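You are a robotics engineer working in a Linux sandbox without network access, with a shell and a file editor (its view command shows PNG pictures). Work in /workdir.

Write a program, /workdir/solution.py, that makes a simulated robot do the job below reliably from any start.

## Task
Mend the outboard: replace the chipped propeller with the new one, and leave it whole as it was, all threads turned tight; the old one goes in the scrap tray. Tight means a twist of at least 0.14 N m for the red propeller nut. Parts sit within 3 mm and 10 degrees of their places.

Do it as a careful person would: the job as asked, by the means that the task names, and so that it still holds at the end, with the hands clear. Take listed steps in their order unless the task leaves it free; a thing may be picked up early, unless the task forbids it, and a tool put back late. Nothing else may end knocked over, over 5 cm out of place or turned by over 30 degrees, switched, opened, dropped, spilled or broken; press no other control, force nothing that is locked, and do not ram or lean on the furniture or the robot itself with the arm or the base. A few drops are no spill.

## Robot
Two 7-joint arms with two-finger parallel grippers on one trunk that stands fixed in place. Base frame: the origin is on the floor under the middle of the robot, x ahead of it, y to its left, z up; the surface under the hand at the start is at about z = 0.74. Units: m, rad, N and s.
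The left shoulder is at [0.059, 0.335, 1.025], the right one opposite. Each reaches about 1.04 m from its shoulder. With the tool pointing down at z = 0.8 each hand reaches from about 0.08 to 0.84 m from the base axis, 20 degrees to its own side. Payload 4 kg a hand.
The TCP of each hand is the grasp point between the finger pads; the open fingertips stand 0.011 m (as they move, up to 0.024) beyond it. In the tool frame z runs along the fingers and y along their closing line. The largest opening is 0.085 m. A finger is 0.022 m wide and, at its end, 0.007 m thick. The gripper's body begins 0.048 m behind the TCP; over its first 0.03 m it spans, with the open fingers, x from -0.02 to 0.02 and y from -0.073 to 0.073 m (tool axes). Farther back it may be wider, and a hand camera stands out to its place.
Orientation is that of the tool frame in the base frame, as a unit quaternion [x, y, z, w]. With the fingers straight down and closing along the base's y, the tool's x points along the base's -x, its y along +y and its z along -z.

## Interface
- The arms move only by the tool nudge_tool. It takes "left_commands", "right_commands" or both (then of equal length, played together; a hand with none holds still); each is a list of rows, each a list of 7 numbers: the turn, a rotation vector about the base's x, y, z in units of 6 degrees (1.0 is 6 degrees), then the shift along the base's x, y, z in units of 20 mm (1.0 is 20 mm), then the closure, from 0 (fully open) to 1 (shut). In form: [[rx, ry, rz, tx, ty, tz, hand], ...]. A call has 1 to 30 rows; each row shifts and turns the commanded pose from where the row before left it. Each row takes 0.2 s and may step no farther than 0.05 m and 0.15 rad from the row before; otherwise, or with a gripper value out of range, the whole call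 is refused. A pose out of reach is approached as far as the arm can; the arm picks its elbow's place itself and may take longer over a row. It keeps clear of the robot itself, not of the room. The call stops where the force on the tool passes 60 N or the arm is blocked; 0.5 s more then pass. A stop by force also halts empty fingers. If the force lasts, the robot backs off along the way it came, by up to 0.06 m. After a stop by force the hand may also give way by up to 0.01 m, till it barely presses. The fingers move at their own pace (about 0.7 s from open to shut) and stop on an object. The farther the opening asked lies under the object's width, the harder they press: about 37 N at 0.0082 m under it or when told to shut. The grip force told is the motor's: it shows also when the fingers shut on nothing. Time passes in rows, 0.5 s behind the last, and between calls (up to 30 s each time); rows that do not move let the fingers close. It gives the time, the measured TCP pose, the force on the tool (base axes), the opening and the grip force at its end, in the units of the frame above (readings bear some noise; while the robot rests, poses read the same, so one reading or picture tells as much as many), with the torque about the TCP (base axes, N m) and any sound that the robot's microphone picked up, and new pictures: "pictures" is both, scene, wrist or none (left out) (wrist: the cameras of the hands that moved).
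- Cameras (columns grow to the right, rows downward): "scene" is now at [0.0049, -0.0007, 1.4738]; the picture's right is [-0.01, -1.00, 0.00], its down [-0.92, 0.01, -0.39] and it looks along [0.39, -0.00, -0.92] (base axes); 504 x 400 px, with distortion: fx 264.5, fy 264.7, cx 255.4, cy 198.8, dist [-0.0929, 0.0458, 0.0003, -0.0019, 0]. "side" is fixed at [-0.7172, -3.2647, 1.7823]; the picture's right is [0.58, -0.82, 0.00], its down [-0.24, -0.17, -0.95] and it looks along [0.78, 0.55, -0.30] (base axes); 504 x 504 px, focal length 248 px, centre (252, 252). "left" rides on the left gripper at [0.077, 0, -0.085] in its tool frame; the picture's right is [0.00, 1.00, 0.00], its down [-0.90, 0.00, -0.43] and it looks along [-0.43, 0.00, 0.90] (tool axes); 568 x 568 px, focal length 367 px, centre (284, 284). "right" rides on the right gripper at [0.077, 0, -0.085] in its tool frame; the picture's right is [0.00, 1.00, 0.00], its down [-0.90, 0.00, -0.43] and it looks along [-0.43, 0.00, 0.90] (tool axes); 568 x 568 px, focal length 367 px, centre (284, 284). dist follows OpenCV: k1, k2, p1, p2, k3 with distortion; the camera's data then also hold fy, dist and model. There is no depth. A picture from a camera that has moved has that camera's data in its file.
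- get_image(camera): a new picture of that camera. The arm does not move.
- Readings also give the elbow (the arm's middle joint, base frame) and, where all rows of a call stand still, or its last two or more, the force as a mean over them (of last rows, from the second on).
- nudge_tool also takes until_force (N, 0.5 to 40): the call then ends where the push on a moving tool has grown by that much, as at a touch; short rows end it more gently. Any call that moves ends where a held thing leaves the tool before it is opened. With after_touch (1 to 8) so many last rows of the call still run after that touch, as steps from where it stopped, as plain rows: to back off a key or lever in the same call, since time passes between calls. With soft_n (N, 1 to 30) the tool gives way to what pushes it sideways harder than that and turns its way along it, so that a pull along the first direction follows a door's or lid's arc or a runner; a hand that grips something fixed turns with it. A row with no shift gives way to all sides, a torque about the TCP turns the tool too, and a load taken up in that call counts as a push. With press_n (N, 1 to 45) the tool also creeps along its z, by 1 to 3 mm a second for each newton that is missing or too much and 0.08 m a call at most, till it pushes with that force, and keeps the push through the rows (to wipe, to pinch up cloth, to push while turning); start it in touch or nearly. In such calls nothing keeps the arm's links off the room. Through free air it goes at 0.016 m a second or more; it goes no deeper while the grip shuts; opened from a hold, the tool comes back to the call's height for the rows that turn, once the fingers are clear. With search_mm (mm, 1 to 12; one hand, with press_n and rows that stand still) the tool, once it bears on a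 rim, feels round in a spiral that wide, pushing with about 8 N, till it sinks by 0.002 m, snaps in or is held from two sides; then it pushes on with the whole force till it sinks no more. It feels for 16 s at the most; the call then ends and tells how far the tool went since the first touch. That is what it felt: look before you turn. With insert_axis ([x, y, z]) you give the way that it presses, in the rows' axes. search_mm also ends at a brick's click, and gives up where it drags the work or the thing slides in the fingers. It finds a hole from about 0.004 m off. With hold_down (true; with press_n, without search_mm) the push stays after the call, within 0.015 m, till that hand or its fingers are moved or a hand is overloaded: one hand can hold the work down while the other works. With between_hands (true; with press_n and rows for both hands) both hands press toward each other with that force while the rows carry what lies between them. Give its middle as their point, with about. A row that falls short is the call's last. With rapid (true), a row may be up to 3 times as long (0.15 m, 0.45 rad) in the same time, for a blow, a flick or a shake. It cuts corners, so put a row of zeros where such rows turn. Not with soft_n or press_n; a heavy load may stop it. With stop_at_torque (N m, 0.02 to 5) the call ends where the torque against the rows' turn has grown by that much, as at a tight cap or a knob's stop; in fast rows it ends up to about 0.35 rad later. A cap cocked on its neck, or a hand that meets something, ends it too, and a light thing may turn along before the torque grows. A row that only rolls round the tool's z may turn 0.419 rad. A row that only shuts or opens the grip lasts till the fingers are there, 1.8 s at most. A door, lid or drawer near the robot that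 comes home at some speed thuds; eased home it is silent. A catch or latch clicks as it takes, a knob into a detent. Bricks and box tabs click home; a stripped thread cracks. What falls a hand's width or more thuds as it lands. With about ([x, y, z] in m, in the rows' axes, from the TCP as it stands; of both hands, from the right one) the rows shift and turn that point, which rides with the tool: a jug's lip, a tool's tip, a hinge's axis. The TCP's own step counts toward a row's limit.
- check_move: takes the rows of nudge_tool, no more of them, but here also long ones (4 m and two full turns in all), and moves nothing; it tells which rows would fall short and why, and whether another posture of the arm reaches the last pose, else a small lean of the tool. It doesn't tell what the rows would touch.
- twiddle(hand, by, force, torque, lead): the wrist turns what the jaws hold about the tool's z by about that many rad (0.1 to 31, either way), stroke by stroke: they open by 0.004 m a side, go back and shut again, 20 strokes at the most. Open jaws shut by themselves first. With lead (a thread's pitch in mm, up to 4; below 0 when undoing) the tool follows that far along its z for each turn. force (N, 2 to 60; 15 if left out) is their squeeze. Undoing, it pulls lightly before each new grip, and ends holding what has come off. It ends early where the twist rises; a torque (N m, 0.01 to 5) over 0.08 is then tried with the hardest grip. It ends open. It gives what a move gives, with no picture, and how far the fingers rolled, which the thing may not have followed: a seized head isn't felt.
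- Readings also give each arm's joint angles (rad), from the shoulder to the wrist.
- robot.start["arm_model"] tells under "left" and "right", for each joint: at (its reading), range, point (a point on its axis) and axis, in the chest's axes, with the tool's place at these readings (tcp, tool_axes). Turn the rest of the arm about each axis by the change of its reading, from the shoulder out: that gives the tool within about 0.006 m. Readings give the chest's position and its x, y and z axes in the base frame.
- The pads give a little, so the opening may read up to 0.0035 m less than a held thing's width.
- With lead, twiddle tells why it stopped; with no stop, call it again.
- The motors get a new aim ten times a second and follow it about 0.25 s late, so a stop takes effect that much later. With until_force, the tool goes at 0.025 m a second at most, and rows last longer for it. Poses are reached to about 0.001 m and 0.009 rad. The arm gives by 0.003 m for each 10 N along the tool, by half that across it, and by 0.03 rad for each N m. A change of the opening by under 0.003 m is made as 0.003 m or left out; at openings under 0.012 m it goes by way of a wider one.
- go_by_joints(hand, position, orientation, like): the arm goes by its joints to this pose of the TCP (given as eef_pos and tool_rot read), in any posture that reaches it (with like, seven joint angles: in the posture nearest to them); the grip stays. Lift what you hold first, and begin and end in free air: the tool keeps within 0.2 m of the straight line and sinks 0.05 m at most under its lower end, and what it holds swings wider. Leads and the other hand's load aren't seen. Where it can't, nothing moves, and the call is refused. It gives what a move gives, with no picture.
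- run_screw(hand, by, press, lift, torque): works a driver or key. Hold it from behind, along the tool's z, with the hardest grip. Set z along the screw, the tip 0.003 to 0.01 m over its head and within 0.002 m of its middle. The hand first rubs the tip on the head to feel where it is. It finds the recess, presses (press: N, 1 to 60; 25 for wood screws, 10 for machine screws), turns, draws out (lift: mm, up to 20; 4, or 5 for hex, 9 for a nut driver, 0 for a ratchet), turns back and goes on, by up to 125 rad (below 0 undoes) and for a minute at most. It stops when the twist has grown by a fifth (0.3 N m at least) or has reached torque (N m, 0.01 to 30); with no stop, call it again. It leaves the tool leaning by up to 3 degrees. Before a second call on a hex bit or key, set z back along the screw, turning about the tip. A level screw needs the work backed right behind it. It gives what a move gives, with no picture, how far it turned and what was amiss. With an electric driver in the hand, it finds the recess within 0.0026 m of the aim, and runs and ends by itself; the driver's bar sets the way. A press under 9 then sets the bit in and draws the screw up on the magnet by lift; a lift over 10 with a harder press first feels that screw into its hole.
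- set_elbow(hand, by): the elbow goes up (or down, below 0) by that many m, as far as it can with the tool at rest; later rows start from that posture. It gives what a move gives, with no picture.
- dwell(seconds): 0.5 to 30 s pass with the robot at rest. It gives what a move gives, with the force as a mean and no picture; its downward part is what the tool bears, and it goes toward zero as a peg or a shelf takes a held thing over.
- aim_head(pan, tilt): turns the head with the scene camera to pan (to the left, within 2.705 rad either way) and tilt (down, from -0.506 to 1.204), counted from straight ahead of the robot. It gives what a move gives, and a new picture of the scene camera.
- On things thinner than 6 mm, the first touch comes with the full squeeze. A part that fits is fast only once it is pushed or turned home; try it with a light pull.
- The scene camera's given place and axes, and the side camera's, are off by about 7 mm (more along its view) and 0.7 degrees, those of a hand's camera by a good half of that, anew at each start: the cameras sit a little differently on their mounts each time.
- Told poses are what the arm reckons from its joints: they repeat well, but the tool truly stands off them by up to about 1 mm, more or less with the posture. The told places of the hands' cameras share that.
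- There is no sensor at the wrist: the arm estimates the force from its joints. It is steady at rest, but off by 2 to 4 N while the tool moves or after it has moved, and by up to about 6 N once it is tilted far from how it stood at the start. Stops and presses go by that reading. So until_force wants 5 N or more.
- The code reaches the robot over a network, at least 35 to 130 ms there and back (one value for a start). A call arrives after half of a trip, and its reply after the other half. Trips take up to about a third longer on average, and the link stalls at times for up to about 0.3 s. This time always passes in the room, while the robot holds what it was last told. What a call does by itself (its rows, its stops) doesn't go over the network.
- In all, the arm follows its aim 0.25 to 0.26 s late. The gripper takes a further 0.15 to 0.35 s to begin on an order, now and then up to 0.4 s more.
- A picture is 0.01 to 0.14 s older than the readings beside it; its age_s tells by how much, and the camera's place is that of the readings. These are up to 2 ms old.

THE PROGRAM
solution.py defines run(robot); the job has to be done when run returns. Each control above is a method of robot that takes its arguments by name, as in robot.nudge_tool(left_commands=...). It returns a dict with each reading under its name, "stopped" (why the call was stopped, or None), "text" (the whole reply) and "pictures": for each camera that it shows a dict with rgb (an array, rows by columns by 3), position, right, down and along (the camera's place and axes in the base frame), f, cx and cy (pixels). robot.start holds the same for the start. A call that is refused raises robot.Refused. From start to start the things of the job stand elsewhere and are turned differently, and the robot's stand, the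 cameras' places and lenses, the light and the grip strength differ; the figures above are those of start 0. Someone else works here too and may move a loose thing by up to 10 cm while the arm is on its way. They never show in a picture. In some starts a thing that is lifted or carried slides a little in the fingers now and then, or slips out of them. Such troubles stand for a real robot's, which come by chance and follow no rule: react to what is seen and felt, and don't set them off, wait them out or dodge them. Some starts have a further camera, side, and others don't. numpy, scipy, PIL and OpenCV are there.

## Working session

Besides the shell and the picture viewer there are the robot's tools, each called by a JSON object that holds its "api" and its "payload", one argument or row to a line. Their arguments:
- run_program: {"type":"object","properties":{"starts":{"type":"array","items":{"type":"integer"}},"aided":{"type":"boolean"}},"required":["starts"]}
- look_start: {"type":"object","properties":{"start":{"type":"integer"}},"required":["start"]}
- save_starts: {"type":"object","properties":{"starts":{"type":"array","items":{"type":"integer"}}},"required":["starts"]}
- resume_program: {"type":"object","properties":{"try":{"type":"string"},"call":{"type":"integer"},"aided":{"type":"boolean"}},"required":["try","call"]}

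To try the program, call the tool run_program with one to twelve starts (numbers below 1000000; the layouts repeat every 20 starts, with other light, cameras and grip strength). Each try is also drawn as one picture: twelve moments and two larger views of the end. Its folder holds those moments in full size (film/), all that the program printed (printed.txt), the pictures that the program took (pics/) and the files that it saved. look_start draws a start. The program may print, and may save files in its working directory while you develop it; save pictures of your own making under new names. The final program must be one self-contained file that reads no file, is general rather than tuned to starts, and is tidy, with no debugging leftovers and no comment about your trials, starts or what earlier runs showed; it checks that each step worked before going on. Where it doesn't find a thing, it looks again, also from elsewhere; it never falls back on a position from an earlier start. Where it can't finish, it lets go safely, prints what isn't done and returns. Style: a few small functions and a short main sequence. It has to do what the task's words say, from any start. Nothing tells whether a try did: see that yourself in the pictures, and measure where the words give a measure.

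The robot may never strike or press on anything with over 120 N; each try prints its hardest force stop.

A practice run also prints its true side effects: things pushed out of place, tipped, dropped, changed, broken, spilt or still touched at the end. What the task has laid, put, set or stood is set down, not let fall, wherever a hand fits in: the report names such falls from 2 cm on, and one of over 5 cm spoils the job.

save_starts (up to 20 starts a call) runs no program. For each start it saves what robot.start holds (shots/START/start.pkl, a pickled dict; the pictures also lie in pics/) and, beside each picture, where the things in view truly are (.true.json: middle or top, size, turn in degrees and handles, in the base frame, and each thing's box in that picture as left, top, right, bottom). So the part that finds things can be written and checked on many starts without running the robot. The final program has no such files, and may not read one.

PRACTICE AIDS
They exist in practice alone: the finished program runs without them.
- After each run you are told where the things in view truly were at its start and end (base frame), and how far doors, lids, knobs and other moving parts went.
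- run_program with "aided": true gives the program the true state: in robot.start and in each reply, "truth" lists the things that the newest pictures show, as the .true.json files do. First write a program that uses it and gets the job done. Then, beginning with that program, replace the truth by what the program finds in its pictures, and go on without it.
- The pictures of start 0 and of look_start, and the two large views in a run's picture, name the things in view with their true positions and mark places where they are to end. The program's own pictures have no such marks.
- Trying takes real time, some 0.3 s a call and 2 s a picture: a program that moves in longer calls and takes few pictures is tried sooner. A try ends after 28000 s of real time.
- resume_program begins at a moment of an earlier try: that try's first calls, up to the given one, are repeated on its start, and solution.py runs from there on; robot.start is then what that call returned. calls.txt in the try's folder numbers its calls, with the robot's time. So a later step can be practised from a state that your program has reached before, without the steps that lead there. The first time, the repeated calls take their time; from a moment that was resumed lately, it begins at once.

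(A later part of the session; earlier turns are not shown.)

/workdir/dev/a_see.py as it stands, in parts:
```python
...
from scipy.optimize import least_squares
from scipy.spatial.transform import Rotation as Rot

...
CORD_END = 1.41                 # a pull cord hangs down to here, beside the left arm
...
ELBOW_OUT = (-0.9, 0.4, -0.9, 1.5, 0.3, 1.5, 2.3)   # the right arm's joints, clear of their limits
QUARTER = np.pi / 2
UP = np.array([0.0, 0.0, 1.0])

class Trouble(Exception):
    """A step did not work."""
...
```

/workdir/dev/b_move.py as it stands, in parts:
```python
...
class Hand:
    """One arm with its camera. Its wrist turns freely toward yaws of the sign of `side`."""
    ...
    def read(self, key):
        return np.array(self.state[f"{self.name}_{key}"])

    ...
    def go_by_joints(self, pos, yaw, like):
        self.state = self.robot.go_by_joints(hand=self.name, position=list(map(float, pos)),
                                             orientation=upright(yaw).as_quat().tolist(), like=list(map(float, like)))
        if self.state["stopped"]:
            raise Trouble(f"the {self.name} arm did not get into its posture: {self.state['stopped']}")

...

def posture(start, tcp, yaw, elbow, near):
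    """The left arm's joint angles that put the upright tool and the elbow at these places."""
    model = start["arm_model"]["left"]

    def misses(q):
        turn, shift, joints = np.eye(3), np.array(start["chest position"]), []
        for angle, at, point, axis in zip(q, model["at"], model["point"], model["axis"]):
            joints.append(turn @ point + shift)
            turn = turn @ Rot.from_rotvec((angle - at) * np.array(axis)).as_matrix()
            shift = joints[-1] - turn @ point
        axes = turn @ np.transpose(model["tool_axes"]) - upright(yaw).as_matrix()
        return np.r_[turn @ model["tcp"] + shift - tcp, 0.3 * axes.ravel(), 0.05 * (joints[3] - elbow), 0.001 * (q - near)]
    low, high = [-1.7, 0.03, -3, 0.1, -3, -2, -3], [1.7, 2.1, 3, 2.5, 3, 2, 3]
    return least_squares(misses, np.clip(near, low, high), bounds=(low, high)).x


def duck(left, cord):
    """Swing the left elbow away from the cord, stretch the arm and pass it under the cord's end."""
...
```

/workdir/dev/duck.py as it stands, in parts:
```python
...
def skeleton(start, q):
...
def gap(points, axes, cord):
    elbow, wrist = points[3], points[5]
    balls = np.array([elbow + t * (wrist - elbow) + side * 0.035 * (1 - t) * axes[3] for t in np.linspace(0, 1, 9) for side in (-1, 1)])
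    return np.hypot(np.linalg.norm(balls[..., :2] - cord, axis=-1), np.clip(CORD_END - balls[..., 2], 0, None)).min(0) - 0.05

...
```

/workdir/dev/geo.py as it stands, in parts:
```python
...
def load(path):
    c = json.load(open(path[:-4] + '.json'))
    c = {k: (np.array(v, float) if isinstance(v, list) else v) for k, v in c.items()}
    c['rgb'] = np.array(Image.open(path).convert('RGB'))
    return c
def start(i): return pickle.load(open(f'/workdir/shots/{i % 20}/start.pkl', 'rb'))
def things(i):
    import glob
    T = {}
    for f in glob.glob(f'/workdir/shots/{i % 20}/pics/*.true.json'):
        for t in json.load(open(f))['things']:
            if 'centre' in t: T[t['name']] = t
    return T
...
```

```bash
cd /workdir/dev; python3 -c "
import pickle,numpy as np
np.set_printoptions(suppress=True,linewidth=200,precision=3)
from geo import *
for i in range(20):
    s=start(i); o=np.array(things(i)['red propeller nut']['centre'])
    print(i, s['left_joint angles'], s['left_elbow'], s['left_eef_pos'], (o[:2]+[-0.251,0.392]))
"
```

```text
0 [-0.225, 0.483, -1.148, 1.365, 0.436, 1.564, 2.262] [0.2431, 0.3809, 1.4001] [0.4395, 0.1351, 1.0917] [0.172 0.337]
1 [1.396, -0.145, 1.094, 1.48, 0.129, 1.728, 2.857] [0.059, 0.3859, 1.4419] [0.3552, 0.2922, 1.1824] [0.172 0.487]
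2 [-0.005, 0.086, -0.298, 1.419, 0.026, 1.639, 2.85] [0.094, 0.3359, 1.444] [0.3927, 0.2393, 1.1571] [0.222 0.437]
3 [-0.15, 0.178, -0.6, 1.332, 0.099, 1.66, 2.704] [0.1289, 0.347, 1.4399] [0.4104, 0.2085, 1.1596] [0.372 0.387]
4 [1.288, -0.091, 1.047, 1.499, 0.079, 1.688, 2.908] [0.0591, 0.364, 1.4441] [0.3611, 0.285, 1.1719] [0.222 0.487]
5 [0.534, 0.112, -0.082, 1.381, 0.01, 1.651, 2.527] [0.1028, 0.3111, 1.4429] [0.3542, 0.1247, 1.1585] [0.172 0.387]
6 [-0.087, 0.131, -0.44, 1.585, 0.054, 1.44, 2.786] [0.1112, 0.341, 1.442] [0.4004, 0.2252, 1.0918] [0.172 0.387]
7 [0.211, 0.077, -0.391, 1.417, 0.031, 1.655, 2.546] [0.09, 0.329, 1.445] [0.3453, 0.1479, 1.161] [0.172 0.387]
8 [0.663, 0.166, 0.023, 1.236, -0.005, 1.74, 2.499] [0.118, 0.291, 1.44] [0.3625, 0.1009, 1.1829] [0.272 0.337]
9 [-0.14, 0.215, -0.646, 1.403, 0.127, 1.566, 2.646] [0.1439, 0.349, 1.437] [0.4175, 0.1929, 1.1266] [0.222 0.437]
10 [0.74, 0.298, 0.354, 1.477, -0.105, 1.382, 2.761] [0.1569, 0.2491, 1.426] [0.4411, 0.1286, 1.0576] [0.222 0.287]
11 [0.028, 0.22, -0.475, 1.311, 0.101, 1.637, 2.655] [0.1488, 0.3341, 1.4359] [0.4226, 0.1817, 1.147] [0.222 0.437]
12 [0.569, 0.103, -0.028, 1.326, 0.003, 1.712, 2.545] [0.099, 0.3109, 1.443] [0.3528, 0.1306, 1.1779] [0.172 0.387]
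13 [1.257, 0.278, 0.782, 1.243, -0.195, 1.696, 2.621] [0.1042, 0.219, 1.4281] [0.3714, 0.058, 1.1574] [0.172 0.287]
14 [-0.049, 0.216, -0.541, 1.471, 0.112, 1.485, 2.651] [0.147, 0.3409, 1.4359] [0.4198, 0.1876, 1.1003] [0.222 0.437]
15 [0.387, 0.611, -0.271, 0.789, 0.157, 1.756, 2.559] [0.2841, 0.2449, 1.37] [0.5389, 0.0688, 1.1197] [0.172 0.337]
16 [-0.251, 0.117, -0.602, 1.482, 0.066, 1.564, 2.793] [0.1029, 0.3481, 1.4429] [0.3958, 0.2336, 1.1317] [0.222 0.437]
17 [0.059, 0.229, -0.457, 1.283, 0.099, 1.655, 2.646] [0.1529, 0.331, 1.435] [0.424, 0.1758, 1.152] [0.222 0.387]
18 [0.124, 0.166, -0.279, 1.4, 0.047, 1.583, 2.742] [0.1281, 0.3271, 1.4402] [0.4149, 0.1989, 1.1346] [0.222 0.437]
19 [0.684, 0.469, 0.134, 0.794, -0.065, 1.88, 2.557] [0.211, 0.2129, 1.4001] [0.4579, 0.0425, 1.186] [0.222 0.287]
```

```bash
cd /workdir/dev; cat > t15.py <<'E'
import pickle,sys,numpy as np
np.set_printoptions(suppress=True,linewidth=200,precision=3)
exec(open('a_see.py').read()+open('b_move.py').read())
from duck import skeleton, gap
from geo import things
class Fake:
    def __init__(s,st): s.start=st
for i in map(int,sys.argv[1:]):
    st=pickle.load(open(f'/workdir/shots/{i}/start.pkl','rb'))
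    o=np.array(things(i)['red propeller nut']['centre']); cord=o[:2]+[-0.251,0.392]
    print(i, st['left_joint angles'], st['left_elbow'], st['left_eef_pos'],cord)
    h=Hand(Fake(st),'left',None)
    def gbj(pos,yaw,like):
        q0=h.read('joint angles'); t=np.linspace(0,1,30)[:,None]
        p,a,tcp,r=skeleton(st,q0*(1-t)+like*t)
        print('  ',like,'elbow',p[3][-1],'tcp',tcp[-1],'gap %.3f'%gap(p,a,cord).min())
        h.state=dict(h.state); h.state['left_joint angles']=like
    h.go_by_joints=gbj
    duck(h,cord)
E
python3 t15.py 1 21 41 61 4 24; grep go_by ../runs/044_start24/log.txt | cut -c1-200; for r in 012_start1 019_start1 026_start1 027_start1; do echo $r; grep -A1 go_by ../runs/$r/log.txt | cut -c1-200 | head -12; done; diff <(sed -n '/^def posture/,/^def duck/p' ../runs/020_start1/solution.py) <(sed -n '/^def posture/,/^def duck/p' b_move.py)
```

```text
1 [1.396, -0.145, 1.094, 1.48, 0.129, 1.728, 2.857] [0.059, 0.3859, 1.4419] [0.3552, 0.2922, 1.1824] [0.172 0.487]
   [ 1.7    0.184  1.871  1.55  -0.171  1.665  3.   ] elbow [0.063 0.246 1.437] tcp [0.367 0.291 1.15 ] gap 0.054
   [ 1.7    0.312  2.021  1.696 -0.28   1.586  2.879] elbow [0.057 0.195 1.423] tcp [0.356 0.292 1.117] gap 0.153
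   [ 1.7    0.305  1.985  1.794 -0.28   1.477  2.571] elbow [0.057 0.197 1.424] tcp [0.355 0.292 1.084] gap 0.178
   [ 1.535  0.444  1.957  1.885 -0.413  1.445  2.756] elbow [0.081 0.144 1.402] tcp [0.355 0.292 1.051] gap 0.178
   [ 0.88   0.624  1.375  1.407 -0.611  1.591  2.68 ] elbow [0.228 0.143 1.363] tcp [0.515 0.272 1.056] gap 0.203
   [ 0.377  0.92   1.085  0.558 -0.836  1.893  2.382] elbow [0.378 0.214 1.275] tcp [0.675 0.251 1.061] gap 0.267
   [ 0.139  0.835  0.05   0.532 -0.038  1.774  2.129] elbow [0.37  0.292 1.307] tcp [0.675 0.251 1.061] gap 0.227
   [-0.084  0.969 -1.097  0.507  0.882  1.888  1.853] elbow [0.402 0.368 1.268] tcp [0.675 0.251 1.061] gap 0.227
   [-0.927  0.905 -1.714  1.722  0.892  1.589  1.391] elbow [0.246 0.599 1.29 ] tcp [0.45  0.36  0.991] gap 0.095
21 [2.112, -0.738, 1.218, 1.552, 0.71, 1.82, 2.346] [0.2121, 0.5642, 1.3398] [0.4208, 0.3439, 1.1122] [0.172 0.487]
   [-0.988  0.679 -1.774  1.544  0.671  1.719  2.116] elbow [0.192 0.554 1.356] tcp [0.421 0.344 1.097] gap -0.037
   [-1.013  0.629 -1.694  1.587  0.625  1.63   1.874] elbow [0.178 0.542 1.369] tcp [0.421 0.344 1.082] gap -0.019
   [-1.028  0.567 -1.598  1.629  0.568  1.537  1.644] elbow [0.164 0.525 1.383] tcp [0.421 0.344 1.066] gap -0.034
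   [-1.025  0.503 -1.49   1.669  0.506  1.446  1.72 ] elbow [0.153 0.505 1.396] tcp [0.421 0.344 1.051] gap -0.034
   [-0.512  0.687 -1.187  1.242  0.629  1.596  1.682] elbow [0.284 0.467 1.354] tcp [0.548 0.296 1.056] gap -0.040
   [-0.066  0.944 -0.974  0.512  0.775  1.863  1.871] elbow [0.397 0.36  1.276] tcp [0.674 0.247 1.061] gap 0.062
   [-0.076  0.963 -1.071  0.51   0.859  1.882  1.85 ] elbow [0.401 0.365 1.27 ] tcp [0.674 0.247 1.061] gap 0.229
   [-0.085  0.985 -1.18   0.509  0.954  1.905  1.83 ] elbow [0.405 0.369 1.262] tcp [0.674 0.247 1.061] gap 0.229
   [-0.929  0.9   -1.711  1.724  0.888  1.585  1.392] elbow [0.245 0.599 1.291] tcp [0.45  0.36  0.991] gap 0.094
41 [-1.649, -0.291, -1.272, 1.424, -0.284, 1.794, -2.817] [0.0601, 0.2031, 1.4261] [0.3534, 0.2946, 1.185] [0.172 0.487]
   [-1.7    0.03  -1.4    1.564 -0.107  1.606 -3.   ] elbow [0.049 0.335 1.446] tcp [0.353 0.378 1.14 ] gap 0.045
   [-1.7    0.03  -1.188  1.759 -0.201  1.433 -3.   ] elbow [0.05  0.335 1.446] tcp [0.341 0.409 1.083] gap 0.015
   [-1.7    0.03  -1.012  2.044 -0.333  1.158 -3.   ] elbow [0.051 0.336 1.446] tcp [0.323 0.417 1.006] gap 0.008
   [-1.7    0.03  -1.046  2.182 -0.371  0.989 -3.   ] elbow [0.051 0.336 1.446] tcp [0.319 0.399 0.969] gap 0.017
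   [ 0.852  1.083  2.095  1.592 -1.048  2.    -3.   ] elbow [0.318 0.058 1.217] tcp [0.486 0.296 1.039] gap -0.033
   [ 0.681  1.171  2.038  1.411 -1.318  2.    -3.   ] elbow [0.372 0.096 1.184] tcp [0.581 0.312 1.02 ] gap 0.312
   [ 0.68   1.17   2.038  1.41  -1.318  2.    -3.   ] elbow [0.372 0.096 1.184] tcp [0.581 0.312 1.02 ] gap 0.360
   [ 0.68   1.171  2.038  1.41  -1.318  2.    -3.   ] elbow [0.372 0.096 1.184] tcp [0.581 0.312 1.02 ] gap 0.360
   [ 0.846  0.879  1.815  1.779 -0.847  1.623 -3.   ] elbow [0.287 0.093 1.289] tcp [0.45  0.361 0.99 ] gap 0.268
61 [0.054, 0.016, -0.126, 1.417, 0.002, 1.709, 2.96] [0.0659, 0.3352, 1.4461] [0.3711, 0.2729, 1.1792] [0.172 0.487]
   [-0.49   0.03  -0.685  1.513  0.019  1.606  2.648] elbow [0.064 0.34  1.445] tcp [0.371 0.273 1.147] gap 0.090
   [-0.462  0.03  -0.655  1.615  0.018  1.503  2.348] elbow [0.065 0.34  1.445] tcp [0.371 0.273 1.115] gap 0.090
   [-0.222  0.03  -0.41   1.714  0.012  1.4    2.052] elbow [0.068 0.338 1.445] tcp [0.371 0.273 1.083] gap 0.090
   [ 0.391  0.03   0.223  1.817 -0.007  1.296  2.074] elbow [0.075 0.33  1.445] tcp [0.372 0.273 1.05 ] gap 0.091
   [ 0.863  0.613  1.317  1.384 -0.591  1.581  2.635] elbow [0.228 0.149 1.365] tcp [0.521 0.264 1.055] gap 0.095
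   [ 0.388  0.902  1.069  0.605 -0.804  1.871  2.402] elbow [0.372 0.212 1.281] tcp [0.67  0.255 1.06 ] gap 0.263
   [ 0.124  0.813  0.017  0.578 -0.012  1.75   2.127] elbow [0.364 0.297 1.314] tcp [0.67  0.255 1.06 ] gap 0.217
   [-0.113  0.96  -1.122  0.553  0.886  1.876  1.835] elbow [0.398 0.377 1.271] tcp [0.67  0.255 1.06 ] gap 0.217
   [-0.925  0.909 -1.717  1.722  0.896  1.592  1.388] elbow [0.247 0.6   1.288] tcp [0.45 0.36 0.99] gap 0.097
4 [1.288, -0.091, 1.047, 1.499, 0.079, 1.688, 2.908] [0.0591, 0.364, 1.4441] [0.3611, 0.285, 1.1719] [0.222 0.487]
   [ 1.7    0.199  1.866  1.577 -0.187  1.635  3.   ] elbow [0.062 0.24  1.436] tcp [0.369 0.284 1.142] gap 0.089
   [ 1.7    0.287  1.962  1.698 -0.265  1.557  2.822] elbow [0.058 0.204 1.427] tcp [0.361 0.285 1.111] gap 0.158
   [ 1.675  0.297  1.925  1.788 -0.28   1.464  2.537] elbow [0.06  0.2   1.425] tcp [0.361 0.285 1.081] gap 0.171
   [ 1.522  0.445  1.918  1.871 -0.42   1.443  2.729] elbow [0.083 0.145 1.402] tcp [0.361 0.285 1.05 ] gap 0.173
   [ 0.875  0.627  1.363  1.397 -0.612  1.591  2.668] elbow [0.229 0.143 1.362] tcp [0.518 0.268 1.055] gap 0.192
   [ 0.377  0.919  1.081  0.564 -0.831  1.889  2.384] elbow [0.377 0.214 1.276] tcp [0.675 0.251 1.06 ] gap 0.253
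   [ 0.136  0.834  0.044  0.537 -0.033  1.771  2.128] elbow [0.369 0.293 1.308] tcp [0.675 0.252 1.06 ] gap 0.192
   [-0.087  0.97  -1.101  0.512  0.884  1.886  1.851] elbow [0.402 0.369 1.268] tcp [0.675 0.252 1.06 ] gap 0.192
   [-0.927  0.906 -1.714  1.724  0.893  1.588  1.389] elbow [0.246 0.599 1.29 ] tcp [0.45 0.36 0.99] gap 0.073
24 [-0.457, 0.225, -0.649, 1.44, 0.134, 1.522, 2.957] [0.1381, 0.3759, 1.436] [0.4451, 0.3113, 1.1111] [0.222 0.487]
   [ 0.063  0.173  0.022  1.505 -0.004  1.464  2.801] elbow [0.133 0.331 1.439] tcp [0.445 0.311 1.096] gap 0.048
   [ 0.72   0.215  0.852  1.569 -0.163  1.432  2.685] elbow [0.136 0.273 1.435] tcp [0.445 0.311 1.081] gap 0.085
   [ 0.984  0.341  1.293  1.616 -0.33   1.437  2.581] elbow [0.149 0.214 1.419] tcp [0.445 0.311 1.066] gap 0.129
   [ 1.046  0.484  1.521  1.657 -0.486  1.472  2.762] elbow [0.171 0.161 1.394] tcp [0.445 0.311 1.05 ] gap 0.169
   [ 0.719  0.666  1.246  1.259 -0.626  1.624  2.651] elbow [0.266 0.163 1.352] tcp [0.556 0.283 1.055] gap 0.201
   [ 0.403  0.893  1.074  0.632 -0.796  1.862  2.411] elbow [0.368 0.208 1.284] tcp [0.667 0.255 1.06 ] gap 0.247
   [ 0.126  0.799  0.015  0.606 -0.011  1.737  2.124] elbow [0.36  0.297 1.318] tcp [0.667 0.255 1.06 ] gap 0.179
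   [-0.124  0.953 -1.13   0.581  0.881  1.868  1.82 ] elbow [0.396 0.381 1.273] tcp [0.667 0.254 1.06 ] gap 0.179
   [-0.927  0.907 -1.717  1.725  0.894  1.59   1.386] elbow [0.247 0.6   1.289] tcp [0.449 0.36  0.99 ] gap 0.074
#9 t15 go_by_j r  [0.4202, -0.2547, 1.0803] [-28.8   0.1   0.2] F [-1.4, 0.9, -2.3] w 0.0852 0.0 E 1.4299  
#10 t18 go_by_j l  [0.4447, 0.3109, 1.0959] [17.1 -0.2  0.1] F [-0.2, 0.6, 0.2] w 0.0852 0.1 E 1.4389  
#11 t21 go_by_j l  [0.4447, 0.3113, 1.0807] [34.6  0.  -0.1] F [1.2, 0.2, -0.2] w 0.0852 0.0 E 1.4359  
#12 t22 go_by_j l  [0.4449, 0.3114, 1.0657] [51.6  0.2 -0.2] F [0.0, 0.4, -0.3] w 0.0852 0.1 E 1.4251  
#13 t24 go_by_j l  [0.4451, 0.3112, 1.0506] [51.6  0.1 -0.2] F [-0.6, 1.7, 0.4] w 0.0852 0.0 E 1.4059  
#14 t26 go_by_j l  [0.5565, 0.2828, 1.0549] [51.7 -0.   0.1] F [-0.1, 0.8, -0.1] w 0.0852 0.0 E 1.362  
#15 t28 go_by_j l  [0.6671, 0.2548, 1.0604] [51.8  0.1  0.1] F [-0.6, 1.1, 1.3] w 0.0852 0.0 E 1.2901  
#16 t31 go_by_j l  [0.6667, 0.2548, 1.0608] [51.8 -0.2  0.3] F [0.3, -0.6, -0.1] w 0.0852 0.0 E 1.3169  
#17 t35 go_by_j l  [0.6667, 0.2546, 1.0603] [51.7  0.2  0.2] F [-0.5, -0.2, -0.4] w 0.0852 0.0 E 1.2729  
#18 t39 go_by_j l  [0.4494, 0.3601, 0.9904] [51.6  0.  -0.1] F [0.7, -0.1, 0.5] w 0.0852 0.1 E 1.2992  
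012_start1
#10 t16 go_by_j l  [0.3551, 0.2915, 1.1494] [17.2  0.1  0.2] F [1.9, -0.7, -0.5] w 0.0852 0.0 E 1.4379  
   want [ 1.7   0.18  1.87  1.55 -0.17  1.67  3.  ] got [ 1.515 -0.199  1.15   1.59   0.183  1.635  2.48 ] [0.065  0.4079 1.4379]
#11 t20 go_by_j l  [0.3548, 0.2919, 1.1162] [34.4  0.2  0.1] F [0.7, -0.7, -0.5] w 0.0852 0.0 E 1.426  
   want [ 1.7   0.31  2.02  1.7  -0.28  1.59  2.88] got [ 1.724  0.295  2.023  1.698 -0.265  1.58   2.855] [0.0551 0.201  1.426 ]
#12 t21 go_by_j l  [0.3553, 0.2923, 1.0835] [51.4  0.3 -0. ] F [0.4, -1.7, -0.5] w 0.0852 0.0 E 1.4261  
   want [ 1.7   0.31  1.98  1.79 -0.28  1.48  2.57] got [ 1.71   0.29   1.979  1.792 -0.269  1.473  2.553] [0.057  0.2039 1.4261]
#13 t22 go_by_j l  [0.3548, 0.2926, 1.0512] [51.4  0.3 -0. ] F [-0.6, -1.0, 0.7] w 0.0852 0.0 E 1.4111  
   want [ 1.53  0.44  1.96  1.89 -0.41  1.45  2.76] got [ 1.571  0.396  1.939  1.885 -0.374  1.421  2.698] [0.0741 0.162  1.4111]
#14 t25 go_by_j l  [0.515, 0.2714, 1.0559] [51.4 -0.3  0. ] F [0.6, -1.3, -0.5] w 0.0852 0.1 E 1.375  
   want [ 0.88  0.62  1.37  1.41 -0.61  1.59  2.68] got [ 0.857  0.572  1.274  1.408 -0.543  1.546  2.621] [0.2201 0.16   1.375 ]
#15 t28 go_by_j l  [0.6754, 0.2508, 1.06] [51.7 -0.   0.1] F [0.8, -1.0, 0.1] w 0.0852 0.1 E 1.2799  
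   want [ 0.38  0.92  1.08  0.56 -0.83  1.89  2.38] got [ 0.365  0.908  1.005  0.557 -0.77   1.874  2.361] [0.3761 0.2192 1.2799]
019_start1
#10 t16 go_by_j l  [0.3552, 0.2919, 1.1496] [17.4  0.1  0.2] F [1.1, -1.5, 1.2] w 0.0852 0.0 E 1.4389  
   want [ 1.7   0.18  1.87  1.55 -0.17  1.67  3.  ] got [ 1.508 -0.194  1.148  1.588  0.18   1.637  2.484] [0.064  0.4059 1.4389]
#11 t19 go_by_j l  [0.3547, 0.292, 1.1172] [34.3 -0.1 -0.1] F [0.4, -0.1, -1.0] w 0.0852 0.0 E 1.425  
   want [ 1.7   0.31  2.02  1.7  -0.28  1.59  2.88] got [ 1.735  0.297  2.037  1.698 -0.267  1.578  2.859] [0.0531 0.201  1.425 ]
#12 t21 go_by_j l  [0.3557, 0.2919, 1.0835] [51.6  0.2  0.2] F [0.4, -1.1, 0.0] w 0.0852 0.0 E 1.4271  
   want [ 1.7   0.31  1.98  1.79 -0.28  1.48  2.57] got [ 1.71   0.286  1.972  1.791 -0.264  1.473  2.545] [0.057  0.2049 1.4271]
#13 t22 go_by_j l  [0.3551, 0.2922, 1.0509] [51.6  0.2  0.1] F [1.1, -1.7, 0.2] w 0.0852 0.0 E 1.4111  
   want [ 1.53  0.44  1.96  1.89 -0.41  1.45  2.76] got [ 1.567  0.396  1.934  1.883 -0.374  1.421  2.695] [0.0751 0.162  1.4111]
#14 t25 go_by_j l  [0.5151, 0.2715, 1.0554] [51.7 -0.2  0.1] F [0.1, -1.6, -0.9] w 0.0852 0.1 E 1.374  
   want [ 0.88  0.62  1.37  1.41 -0.61  1.59  2.68] got [ 0.855  0.576  1.278  1.408 -0.548  1.548  2.621] [0.2211 0.16   1.374 ]
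#15 t28 go_by_j l  [0.6753, 0.2508, 1.0604] [51.5  0.1  0. ] F [0.4, -1.0, 0.3] w 0.0852 0.1 E 1.2789  
   want [ 0.38  0.92  1.08  0.56 -0.83  1.89  2.38] got [ 0.361  0.908  1.005  0.552 -0.773  1.88   2.363] [0.3761 0.2192 1.2789]
026_start1
027_start1
```

{"api": "save_starts", "payload": {
  "starts": [40,42,43,45,46,47,48,49,50,51,52,53,54,55,56,57,58,59,60,62]
}}

```text
shots/40: start.pkl, pics/000_scene.true.json, pics/000_right.true.json, pics/000_left.true.json, pics/000_side.true.json
shots/42: start.pkl, pics/000_scene.true.json, pics/000_right.true.json, pics/000_left.true.json, pics/000_side.true.json
shots/43: start.pkl, pics/000_scene.true.json, pics/000_right.true.json, pics/000_left.true.json, pics/000_side.true.json
shots/45: start.pkl, pics/000_scene.true.json, pics/000_right.true.json, pics/000_left.true.json, pics/000_side.true.json
shots/46: start.pkl, pics/000_scene.true.json, pics/000_right.true.json, pics/000_left.true.json, pics/000_side.true.json
shots/47: start.pkl, pics/000_scene.true.json, pics/000_right.true.json, pics/000_left.true.json, pics/000_side.true.json
shots/48: start.pkl, pics/000_scene.true.json, pics/000_right.true.json, pics/000_left.true.json, pics/000_side.true.json
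shots/49: start.pkl, pics/000_scene.true.json, pics/000_right.true.json, pics/000_left.true.json, pics/000_side.true.json
shots/50: start.pkl, pics/000_scene.true.json, pics/000_right.true.json, pics/000_left.true.json, pics/000_side.true.json
shots/51: start.pkl, pics/000_scene.true.json, pics/000_right.true.json, pics/000_left.true.json, pics/000_side.true.json
shots/52: start.pkl, pics/000_scene.true.json, pics/000_right.true.json, pics/000_left.true.json, pics/000_side.true.json
shots/53: start.pkl, pics/000_scene.true.json, pics/000_right.true.json, pics/000_left.true.json, pics/000_side.true.json
shots/54: start.pkl, pics/000_scene.true.json, pics/000_right.true.json, pics/000_left.true.json, pics/000_side.true.json
shots/55: start.pkl, pics/000_scene.true.json, pics/000_right.true.json, pics/000_left.true.json, pics/000_side.true.json
shots/56: start.pkl, pics/000_scene.true.json, pics/000_right.true.json, pics/000_left.true.json, pics/000_side.true.json
shots/57: start.pkl, pics/000_scene.true.json, pics/000_right.true.json, pics/000_left.true.json, pics/000_side.true.json
shots/58: start.pkl, pics/000_scene.true.json, pics/000_right.true.json, pics/000_left.true.json, pics/000_side.true.json
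shots/59: start.pkl, pics/000_scene.true.json, pics/000_right.true.json, pics/000_left.true.json, pics/000_side.true.json
shots/60: start.pkl, pics/000_scene.true.json, pics/000_right.true.json, pics/000_left.true.json, pics/000_side.true.json
shots/62: start.pkl, pics/000_scene.true.json, pics/000_right.true.json, pics/000_left.true.json, pics/000_side.true.json
```

{"api": "save_starts", "payload": {
  "starts": [63,64,65,66,67,68,69,70,71,72,73,74,75,76,77,78,79,80,81,82]
}}

```text
shots/63: start.pkl, pics/000_scene.true.json, pics/000_right.true.json, pics/000_left.true.json, pics/000_side.true.json
shots/64: start.pkl, pics/000_scene.true.json, pics/000_right.true.json, pics/000_left.true.json, pics/000_side.true.json
shots/65: start.pkl, pics/000_scene.true.json, pics/000_right.true.json, pics/000_left.true.json, pics/000_side.true.json
shots/66: start.pkl, pics/000_scene.true.json, pics/000_right.true.json, pics/000_left.true.json, pics/000_side.true.json
shots/67: start.pkl, pics/000_scene.true.json, pics/000_right.true.json, pics/000_left.true.json, pics/000_side.true.json
shots/68: start.pkl, pics/000_scene.true.json, pics/000_right.true.json, pics/000_left.true.json, pics/000_side.true.json
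shots/69: start.pkl, pics/000_scene.true.json, pics/000_right.true.json, pics/000_left.true.json, pics/000_side.true.json
shots/70: start.pkl, pics/000_scene.true.json, pics/000_right.true.json, pics/000_left.true.json, pics/000_side.true.json
shots/71: start.pkl, pics/000_scene.true.json, pics/000_right.true.json, pics/000_left.true.json, pics/000_side.true.json
shots/72: start.pkl, pics/000_scene.true.json, pics/000_right.true.json, pics/000_left.true.json, pics/000_side.true.json
shots/73: start.pkl, pics/000_scene.true.json, pics/000_right.true.json, pics/000_left.true.json, pics/000_side.true.json
shots/74: start.pkl, pics/000_scene.true.json, pics/000_right.true.json, pics/000_left.true.json, pics/000_side.true.json
shots/75: start.pkl, pics/000_scene.true.json, pics/000_right.true.json, pics/000_left.true.json, pics/000_side.true.json
shots/76: start.pkl, pics/000_scene.true.json, pics/000_right.true.json, pics/000_left.true.json, pics/000_side.true.json
shots/77: start.pkl, pics/000_scene.true.json, pics/000_right.true.json, pics/000_left.true.json, pics/000_side.true.json
shots/78: start.pkl, pics/000_scene.true.json, pics/000_right.true.json, pics/000_left.true.json, pics/000_side.true.json
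shots/79: start.pkl, pics/000_scene.true.json, pics/000_right.true.json, pics/000_left.true.json, pics/000_side.true.json
shots/80: start.pkl, pics/000_scene.true.json, pics/000_right.true.json, pics/000_left.true.json, pics/000_side.true.json
shots/81: start.pkl, pics/000_scene.true.json, pics/000_right.true.json, pics/000_left.true.json, pics/000_side.true.json
shots/82: start.pkl, pics/000_scene.true.json, pics/000_right.true.json, pics/000_left.true.json, pics/000_side.true.json
```

{"api": "save_starts", "payload": {
  "starts": [83,84,85,86,87,88,89,90,91,92,93,94,95,96,97,98,99,101,104,121]
}}

```text
shots/83: start.pkl, pics/000_scene.true.json, pics/000_right.true.json, pics/000_left.true.json, pics/000_side.true.json
shots/84: start.pkl, pics/000_scene.true.json, pics/000_right.true.json, pics/000_left.true.json, pics/000_side.true.json
shots/85: start.pkl, pics/000_scene.true.json, pics/000_right.true.json, pics/000_left.true.json, pics/000_side.true.json
shots/86: start.pkl, pics/000_scene.true.json, pics/000_right.true.json, pics/000_left.true.json, pics/000_side.true.json
shots/87: start.pkl, pics/000_scene.true.json, pics/000_right.true.json, pics/000_left.true.json, pics/000_side.true.json
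shots/88: start.pkl, pics/000_scene.true.json, pics/000_right.true.json, pics/000_left.true.json, pics/000_side.true.json
shots/89: start.pkl, pics/000_scene.true.json, pics/000_right.true.json, pics/000_left.true.json, pics/000_side.true.json
shots/90: start.pkl, pics/000_scene.true.json, pics/000_right.true.json, pics/000_left.true.json, pics/000_side.true.json
shots/91: start.pkl, pics/000_scene.true.json, pics/000_right.true.json, pics/000_left.true.json, pics/000_side.true.json
shots/92: start.pkl, pics/000_scene.true.json, pics/000_right.true.json, pics/000_left.true.json, pics/000_side.true.json
shots/93: start.pkl, pics/000_scene.true.json, pics/000_right.true.json, pics/000_left.true.json, pics/000_side.true.json
shots/94: start.pkl, pics/000_scene.true.json, pics/000_right.true.json, pics/000_left.true.json, pics/000_side.true.json
shots/95: start.pkl, pics/000_scene.true.json, pics/000_right.true.json, pics/000_left.true.json, pics/000_side.true.json
shots/96: start.pkl, pics/000_scene.true.json, pics/000_right.true.json, pics/000_left.true.json, pics/000_side.true.json
shots/97: start.pkl, pics/000_scene.true.json, pics/000_right.true.json, pics/000_left.true.json, pics/000_side.true.json
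shots/98: start.pkl, pics/000_scene.true.json, pics/000_right.true.json, pics/000_left.true.json, pics/000_side.true.json
shots/99: start.pkl, pics/000_scene.true.json, pics/000_right.true.json, pics/000_left.true.json, pics/000_side.true.json
shots/101: start.pkl, pics/000_scene.true.json, pics/000_right.true.json, pics/000_left.true.json, pics/000_side.true.json
shots/104: start.pkl, pics/000_scene.true.json, pics/000_right.true.json, pics/000_left.true.json, pics/000_side.true.json
shots/121: start.pkl, pics/000_scene.true.json, pics/000_right.true.json, pics/000_left.true.json, pics/000_side.true.json
```

{"api": "save_starts", "payload": {
  "starts": [20,22,23,25,26,27,28,29,30,31,32,33,34,35,36,37,38,39,124,141]
}}

```text
shots/20: start.pkl, pics/000_scene.true.json, pics/000_right.true.json, pics/000_left.true.json, pics/000_side.true.json
shots/22: start.pkl, pics/000_scene.true.json, pics/000_right.true.json, pics/000_left.true.json, pics/000_side.true.json
shots/23: start.pkl, pics/000_scene.true.json, pics/000_right.true.json, pics/000_left.true.json, pics/000_side.true.json
shots/25: start.pkl, pics/000_scene.true.json, pics/000_right.true.json, pics/000_left.true.json, pics/000_side.true.json
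shots/26: start.pkl, pics/000_scene.true.json, pics/000_right.true.json, pics/000_left.true.json, pics/000_side.true.json
shots/27: start.pkl, pics/000_scene.true.json, pics/000_right.true.json, pics/000_left.true.json, pics/000_side.true.json
shots/28: start.pkl, pics/000_scene.true.json, pics/000_right.true.json, pics/000_left.true.json, pics/000_side.true.json
shots/29: start.pkl, pics/000_scene.true.json, pics/000_right.true.json, pics/000_left.true.json, pics/000_side.true.json
shots/30: start.pkl, pics/000_scene.true.json, pics/000_right.true.json, pics/000_left.true.json, pics/000_side.true.json
shots/31: start.pkl, pics/000_scene.true.json, pics/000_right.true.json, pics/000_left.true.json, pics/000_side.true.json
shots/32: start.pkl, pics/000_scene.true.json, pics/000_right.true.json, pics/000_left.true.json, pics/000_side.true.json
shots/33: start.pkl, pics/000_scene.true.json, pics/000_right.true.json, pics/000_left.true.json, pics/000_side.true.json
shots/34: start.pkl, pics/000_scene.true.json, pics/000_right.true.json, pics/000_left.true.json, pics/000_side.true.json
shots/35: start.pkl, pics/000_scene.true.json, pics/000_right.true.json, pics/000_left.true.json, pics/000_side.true.json
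shots/36: start.pkl, pics/000_scene.true.json, pics/000_right.true.json, pics/000_left.true.json, pics/000_side.true.json
shots/37: start.pkl, pics/000_scene.true.json, pics/000_right.true.json, pics/000_left.true.json, pics/000_side.true.json
shots/38: start.pkl, pics/000_scene.true.json, pics/000_right.true.json, pics/000_left.true.json, pics/000_side.true.json
shots/39: start.pkl, pics/000_scene.true.json, pics/000_right.true.json, pics/000_left.true.json, pics/000_side.true.json
shots/124: start.pkl, pics/000_scene.true.json, pics/000_right.true.json, pics/000_left.true.json, pics/000_side.true.json
shots/141: start.pkl, pics/000_scene.true.json, pics/000_right.true.json, pics/000_left.true.json, pics/000_side.true.json
```

```bash
cd /workdir/dev; cat > t16.py <<'E'
import pickle,sys,os,json,glob,numpy as np
np.set_printoptions(suppress=True,linewidth=200,precision=2)
from duck import skeleton, gap
from geo import things
ids=sorted(map(int,os.listdir('/workdir/shots')),key=lambda i:(i%20,i))
for i in ids:
    st=pickle.load(open(f'/workdir/shots/{i}/start.pkl','rb'))
    o=np.array(things(i)['red propeller nut']['centre']); cord=o[:2]+[-0.251,0.392]
    q=np.array(st['left_joint angles']); p,a,tcp,r=skeleton(st,q[None])
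    qr=np.array(st['right_joint angles'])
    odd = abs(q[0])>1.3 or q[1]<0.03 or q[6]<1.9 or gap(p,a,cord)[0]<0.02
    oddr = qr[1]<0.03 or qr[6]<1.9 or qr[6]>3.0 or abs(qr[0])>1.3
    if odd: print(i%20,i,'L',q,'E',np.array(st['left_elbow']),'T',np.array(st['left_eef_pos']),'gap %.3f'%gap(p,a,cord)[0])
    if oddr: print(i%20,i,'     R',qr,'E',np.array(st['right_elbow']),'T',np.array(st['right_eef_pos']))
print(len(ids)); print(st['arm_model']['left']['range'])
S=[pickle.load(open(f'/workdir/shots/{i}/start.pkl','rb')) for i in ids]
for k in ('left_eef_pos','right_eef_pos','left_tool_rot','right_tool_rot','left_joint angles','right_joint angles','chest position'):
    A=np.array([s[k] for s in S]); print(k,A.min(0),A.max(0))
E
python3 t16.py
```

```text
0 0 L [-0.23  0.48 -1.15  1.36  0.44  1.56  2.26] E [0.24 0.38 1.4 ] T [0.44 0.14 1.09] gap 0.003
0 20 L [ 0.24  0.39 -0.5   1.22  0.19  1.57  2.44] E [0.21 0.3  1.42] T [0.45 0.09 1.11] gap 0.017
0 20      R [ 2.11 -0.47  1.25  1.46  0.46  1.81  2.36] E [ 0.16 -0.48  1.4 ] T [ 0.38 -0.27  1.17]
0 40 L [-0.06  0.49 -0.68  1.19  0.3   1.56  2.57] E [0.25 0.35 1.4 ] T [0.52 0.17 1.09] gap 0.016
0 60 L [ 0.52  0.1  -0.09  1.4   0.01  1.64  2.53] E [0.1  0.31 1.44] T [0.35 0.13 1.16] gap -0.019
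0 60      R [ 2.15 -0.52  1.26  1.56  0.5   1.73  2.29] E [ 0.18 -0.49  1.39] T [ 0.38 -0.26  1.14]
0 80      R [ 2.08 -0.47  1.24  1.49  0.45  1.79  2.37] E [ 0.16 -0.49  1.4 ] T [ 0.37 -0.27  1.17]
1 1 L [ 1.4  -0.14  1.09  1.48  0.13  1.73  2.86] E [0.06 0.39 1.44] T [0.36 0.29 1.18] gap 0.054
1 21 L [ 2.11 -0.74  1.22  1.55  0.71  1.82  2.35] E [0.21 0.56 1.34] T [0.42 0.34 1.11] gap 0.022
1 41 L [-1.65 -0.29 -1.27  1.42 -0.28  1.79 -2.82] E [0.06 0.2  1.43] T [0.35 0.29 1.19] gap 0.174
1 61 L [ 0.05  0.02 -0.13  1.42  0.    1.71  2.96] E [0.07 0.34 1.45] T [0.37 0.27 1.18] gap 0.094
1 121 L [ 0.58  0.22  0.89  1.5  -0.17  1.5  -2.83] E [0.15 0.28 1.43] T [0.45 0.37 1.1 ] gap 0.113
3 43      R [ 0.4   0.   -0.1   1.42  0.    1.72  2.63] E [ 0.06 -0.34  1.45] T [ 0.33 -0.18  1.18]
4 4 L [ 1.29 -0.09  1.05  1.5   0.08  1.69  2.91] E [0.06 0.36 1.44] T [0.36 0.28 1.17] gap 0.089
4 104 L [-0.78  0.37 -1.2   1.44  0.34  1.56  2.74] E [0.16 0.44 1.42] T [0.45 0.31 1.11] gap -0.009
5 5 L [ 0.53  0.11 -0.08  1.38  0.01  1.65  2.53] E [0.1  0.31 1.44] T [0.35 0.12 1.16] gap 0.018
5 25 L [ 0.25  0.18 -0.15  1.49  0.03  1.47  2.74] E [0.13 0.32 1.44] T [0.42 0.19 1.1 ] gap -0.005
5 45 L [ 0.09  0.15 -0.29  1.31  0.04  1.69  2.77] E [0.12 0.33 1.44] T [0.41 0.21 1.17] gap -0.007
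5 65 L [ 0.24  0.26 -0.27  1.41  0.07  1.48  2.63] E [0.17 0.31 1.43] T [0.43 0.15 1.1 ] gap -0.003
5 85 L [ 0.24  0.22 -0.22  1.36  0.05  1.56  2.68] E [0.15 0.31 1.44] T [0.43 0.17 1.12] gap -0.007
6 6 L [-0.09  0.13 -0.44  1.58  0.05  1.44  2.79] E [0.11 0.34 1.44] T [0.4  0.23 1.09] gap -0.015
6 26 L [ 0.97  0.43  1.24  1.47 -0.41  1.53 -2.88] E [0.17 0.19 1.4 ] T [0.48 0.26 1.08] gap 0.118
6 46 L [ 0.17  0.17 -0.22  1.42  0.04  1.56  2.75] E [0.13 0.32 1.44] T [0.42 0.2  1.13] gap -0.006
6 66 L [ 0.21  0.17 -0.18  1.54  0.03  1.43  2.75] E [0.13 0.32 1.44] T [0.42 0.19 1.09] gap -0.006
6 86 L [ 0.25  0.21 -0.19  1.37  0.04  1.57  2.7 ] E [0.14 0.31 1.44] T [0.43 0.17 1.13] gap -0.007
7 7 L [ 0.21  0.08 -0.39  1.42  0.03  1.66  2.55] E [0.09 0.33 1.45] T [0.35 0.15 1.16] gap 0.014
7 47 L [ 0.25  0.19 -0.16  1.38  0.03  1.58  2.73] E [0.14 0.32 1.44] T [0.42 0.18 1.13] gap -0.005
7 67 L [ 0.34  0.26 -0.15  1.36  0.04  1.53  2.65] E [0.16 0.3  1.43] T [0.44 0.15 1.11] gap 0.007
8 28 L [ 0.44  0.38 -0.2   1.2   0.07  1.57  2.52] E [0.2  0.27 1.42] T [0.45 0.08 1.11] gap 0.013
8 48 L [ 0.16  0.35 -0.5   1.32  0.16  1.52  2.49] E [0.2  0.31 1.42] T [0.44 0.12 1.1 ] gap -0.016
8 68 L [ 0.31  0.36 -0.35  1.17  0.12  1.64  2.51] E [0.2  0.29 1.42] T [0.45 0.1  1.13] gap 0.001
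9 89 L [-0.23  0.34 -0.92  1.45  0.27  1.49  2.46] E [0.19 0.37 1.42] T [0.43 0.17 1.09] gap -0.007
10 10 L [ 0.74  0.3   0.35  1.48 -0.1   1.38  2.76] E [0.16 0.25 1.43] T [0.44 0.13 1.06] gap -0.020
10 50 L [ 0.04  0.62 -1.16  1.11  0.56  1.72  2.12] E [0.3  0.33 1.37] T [0.46 0.06 1.11] gap 0.012
10 70 L [ 0.67  0.22 -0.02  1.25  0.    1.68  2.44] E [0.13 0.28 1.44] T [0.37 0.07 1.16] gap -0.009
10 70      R [ 0.47 -0.   -0.03  1.42 -0.    1.72  2.64] E [ 0.06 -0.34  1.45] T [ 0.33 -0.18  1.18]
10 90 L [ 0.6   0.22 -0.13  1.23  0.03  1.69  2.42] E [0.14 0.28 1.44] T [0.37 0.07 1.16] gap -0.015
12 32 L [ 0.25  0.2  -0.18  1.3   0.04  1.64  2.71] E [0.14 0.31 1.44] T [0.42 0.18 1.15] gap -0.007
12 52 L [ 0.46  0.   -0.05  1.41  0.    1.73  2.63] E [0.06 0.33 1.45] T [0.33 0.18 1.19] gap 0.025
12 72 L [ 0.45  0.07 -0.13  1.39  0.01  1.68  2.57] E [0.09 0.32 1.44] T [0.35 0.15 1.17] gap 0.020
12 92 L [ 0.03  0.13 -0.32  1.57  0.04  1.45  2.8 ] E [0.11 0.33 1.44] T [0.4  0.22 1.1 ] gap -0.010
13 13 L [ 1.26  0.28  0.78  1.24 -0.2   1.7   2.62] E [0.1  0.22 1.43] T [0.37 0.06 1.16] gap 0.015
13 33 L [ 1.21  0.14  0.7   1.41 -0.09  1.62  2.62] E [0.09 0.27 1.44] T [0.36 0.11 1.15] gap -0.019
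13 33      R [ 2.1  -0.6   1.42  1.58  0.6   1.65  2.48] E [ 0.19 -0.53  1.38] T [ 0.43 -0.33  1.09]
13 53 L [-0.15  0.45 -0.98  1.45  0.37  1.44  2.31] E [0.23 0.36 1.41] T [0.44 0.13 1.06] gap 0.017
13 73      R [ 1.93 -0.45  1.18  1.58  0.42  1.72  2.42] E [ 0.13 -0.49  1.41] T [ 0.36 -0.29  1.15]
15 15      R [ 2.1  -0.49  1.23  1.51  0.47  1.78  2.34] E [ 0.17 -0.49  1.4 ] T [ 0.38 -0.27  1.16]
15 55 L [ 0.79  0.17  0.17  1.34 -0.03  1.64  2.52] E [0.11 0.28 1.44] T [0.36 0.09 1.15] gap -0.004
15 75 L [ 0.87  0.16  0.28  1.34 -0.04  1.65  2.54] E [0.11 0.28 1.44] T [0.36 0.1  1.15] gap 0.001
15 95      R [ 1.99 -0.42  1.22  1.45  0.41  1.82  2.45] E [ 0.14 -0.48  1.41] T [ 0.37 -0.28  1.18]
17 17 L [ 0.06  0.23 -0.46  1.28  0.1   1.66  2.65] E [0.15 0.33 1.44] T [0.42 0.18 1.15] gap 0.003
17 37 L [-0.04  0.22 -0.54  1.44  0.11  1.51  2.65] E [0.15 0.34 1.44] T [0.42 0.18 1.11] gap -0.003
17 37      R [ 0.4  -0.   -0.1   1.42  0.    1.72  2.64] E [ 0.06 -0.34  1.45] T [ 0.33 -0.18  1.18]
17 77 L [-0.03  0.22 -0.52  1.45  0.11  1.5   2.65] E [0.15 0.34 1.44] T [0.42 0.19 1.11] gap -0.002
17 97 L [-0.09  0.24 -0.62  1.48  0.14  1.46  2.61] E [0.16 0.34 1.43] T [0.42 0.18 1.09] gap -0.010
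19 19 L [ 0.68  0.47  0.13  0.79 -0.07  1.88  2.56] E [0.21 0.21 1.4 ] T [0.46 0.04 1.19] gap -0.005
19 39 L [ 0.75  0.31  0.37  1.23 -0.11  1.62  2.73] E [0.16 0.24 1.42] T [0.45 0.11 1.13] gap -0.016
19 39      R [ 2.1  -0.59  1.38  1.47  0.59  1.76  2.51] E [ 0.18 -0.52  1.38] T [ 0.43 -0.33  1.13]
19 59      R [ 2.15 -0.54  1.24  1.59  0.52  1.72  2.27] E [ 0.18 -0.5   1.39] T [ 0.38 -0.26  1.13]
19 79 L [ 0.78  0.47  0.32  0.82 -0.15  1.87  2.61] E [0.2 0.2 1.4] T [0.46 0.04 1.18] gap 0.009
19 79      R [ 0.83  0.39  1.4   1.51 -0.38  1.56 -2.58] E [ 0.18 -0.22  1.41] T [ 0.45 -0.38  1.1 ]
19 99      R [ 2.   -0.42  1.22  1.45  0.41  1.83  2.44] E [ 0.14 -0.48  1.41] T [ 0.37 -0.28  1.18]
105
[[-3.05433, 3.05433], [-2.19911, 2.19911], [-3.05433, 3.05433], [0.03491, 2.53073], [-3.05433, 3.05433], [-2.04204, 2.04204], [-3.05433, 3.05433]]
left_eef_pos [0.33 0.04 1.06] [0.54 0.37 1.19]
right_eef_pos [ 0.33 -0.38  1.08] [ 0.48 -0.05  1.19]
left_tool_rot [-0.  1. -0. -0.] [0. 1. 0. 0.]
right_tool_rot [-0.  1. -0. -0.] [0. 1. 0. 0.]
left_joint angles [-1.65 -0.74 -1.7   0.79 -0.41  1.38 -2.88] [2.11 0.63 1.24 1.59 0.71 1.88 2.99]
right_joint angles [-0.91 -0.6  -1.63  1.09 -0.38  1.43 -2.58] [2.15 0.56 1.42 1.59 0.6  1.83 2.71]
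chest position [-0.   -0.    1.02] [0.   0.   1.03]
```

```bash
cd /workdir/dev; for f in a_see b_move c_job; do cp $f.py $f.v3; done
python3 - <<'E'
s=open('b_move.py').read()
s=s[:s.index('def posture(')]+'''def left_arm(start, angles):
    """For each row of joint angles, the left arm's elbow, wrist and TCP, and the tool's axes."""
    model = start["arm_model"]["left"]
    turn, shift, joints = np.eye(3), np.array(start["chest position"]), []
    for angle, at, point, axis in zip(np.reshape(angles, (-1, 7)).T, model["at"], model["point"], model["axis"]):
        joints.append(turn @ point + shift)
        turn = turn @ Rot.from_rotvec(np.outer(angle - at, axis)).as_matrix()
        shift = joints[-1] - turn @ point
    return joints[3], joints[5], turn @ model["tcp"] + shift, turn @ np.transpose(model["tool_axes"])


def room(start, cord, angles):
    """For each row of the first four joint angles, the room between the left arm and what is nearest."""
    elbow, wrist, _, _ = left_arm(start, np.c_[angles, np.zeros((len(angles), 3))])
    forearm = np.linspace(elbow, wrist, 7)
    to_cord = np.hypot(np.linalg.norm(forearm[..., :2] - cord, axis=-1), np.clip(CORD_END - forearm[..., 2], 0, None))
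    x, y, z = wrist.T
    bounds = [x - 0.3, 0.66 - x, y - 0.03, 0.42 - y, z - np.interp(x, [0.45, 0.5], [1.29, 1.35]),
              elbow[:, 1] - 0.16, elbow[:, 2] + 0.1 - z]
    return np.minimum(to_cord.min(0) - 0.07, 0.1 + 2 * np.min(bounds, axis=0))


def duck(left, cord):
    """Lead the left arm under the cord's end to its working posture, along a map of free postures."""
    start, rng = left.robot.start, np.random.default_rng(0)
    nodes = np.r_[[ELBOW_LOW], rng.uniform([-2.7, -1.1, -2.7, 0.5], [2.7, 1.1, 2.7, 2.1], (300000, 4))]
    nodes = nodes[room(start, cord, nodes) > 0.04]

    def cost(a, b, n):
        gaps = room(start, cord, np.linspace(a, b, n).reshape(-1, 4)).reshape(n, -1)
        return np.linalg.norm(a - b, axis=1) * (1 + np.exp((0.1 - gaps) / 0.015)).mean(0)
    tree = cKDTree(nodes)
    a, b = tree.query_pairs(0.35, output_type="ndarray").T
    to_go = dijkstra(csr_array((cost(nodes[a], nodes[b], 3), (a, b)), (len(nodes),) * 2), directed=False, indices=0)
    for _ in range(25):
        here = left.read("joint angles")[:4]
        near = np.array(tree.query_ball_point(here, 0.8))
        best = near[np.argmin(0.9 * cost(here[None], nodes[near], 12) + to_go[near])]
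        wrist = least_squares(lambda v: left_arm(start, np.r_[nodes[best], v, 1.4])[3][0, :, 2] + UP, [0, 1.5]).x
        like = np.r_[nodes[best], wrist, 1.4]
        _, _, (tcp,), (axes,) = left_arm(start, like)
        left.go_by_joints(tcp, np.arctan2(-axes[1, 0], -axes[0, 0]), like)
        print('   want', like.round(2), 'got', left.read("joint angles").round(2), 'room', room(start, cord, np.linspace(here, left.read("joint angles")[:4], 5)).round(3))  #DEV
        if best == 0:
            left.under_cord = True
            return
    raise Trouble("the left arm does not get past the cord")
'''
open('b_move.py','w').write(s)
s=open('a_see.py').read()
s=s.replace("from scipy.spatial.transform","from scipy.sparse import csr_array\nfrom scipy.sparse.csgraph import dijkstra\nfrom scipy.spatial import cKDTree\nfrom scipy.spatial.transform")
s=s.replace("QUARTER = np.pi / 2\n","ELBOW_LOW = (-0.93, 0.9, -1.71, 1.72)               # the left arm's first joints, under the cord\nQUARTER = np.pi / 2\n")
open('a_see.py','w').write(s)
E
cat > t15.py <<'E'
import pickle,sys,os,time,io,contextlib,numpy as np
np.set_printoptions(suppress=True,linewidth=200,precision=2)
exec(open('a_see.py').read()+open('b_move.py').read())
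from duck import skeleton, gap
from geo import things
from multiprocessing import Pool
class Fake:
    def __init__(s,st): s.start=st
def one(i):
    st=pickle.load(open(f'/workdir/shots/{i}/start.pkl','rb'))
    o=np.array(things(i)['red propeller nut']['centre']); cord=o[:2]+[-0.251,0.392]
    h=Hand(Fake(st),'left',None); Q=[h.read('joint angles')]; rng=np.random.default_rng(i)
    def gbj(pos,yaw,like):
        Q.append(like); h.state=dict(h.state); h.state['left_joint angles']=like
    h.go_by_joints=gbj; t0=time.time(); err=''
    with contextlib.redirect_stdout(io.StringIO()) as f:
        try: duck(h,cord+rng.normal()*np.array([0.006,0.011]))
        except Exception as e: err=repr(e)
    if len(Q)<2: return f'{i} {err}'
    path=np.concatenate([np.linspace(a,b,30) for a,b in zip(Q,Q[1:])]); p,a,tcp,r=skeleton(st,path); g=gap(p,a,cord)
    tilt=np.degrees(np.arccos(np.clip(-r[:,2,2],-1,1)))
    return f'{i} n{len(Q)-1} gap0 {g[0]:.3f} min {g.min():.3f} later {g[30:].min():.3f} tcp {tcp.min(0)} {tcp.max(0)} tilt {tilt.max():.0f} E {p[3].min(0)} q56 {np.abs(path[:,4:6]).max(0)} {time.time()-t0:.1f}s {err}'+('\n'+f.getvalue() if len(sys.argv)>1 else '')
ids=list(map(int,sys.argv[1:])) or sorted(map(int,os.listdir('/workdir/shots')),key=lambda i:(i%20,i))
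with Pool(4) as P:
    for l in P.imap(one,ids): print(l)
E
nproc; python3 -c "import scipy; print(scipy.__version__)"; OMP_NUM_THREADS=1 python3 t15.py 1 21 41 60 104 0
```

```text
2
1.16.1
Still running in the background as job /tmp/bash_jobs.1000/76c6f4161430 (pid 9595).
```

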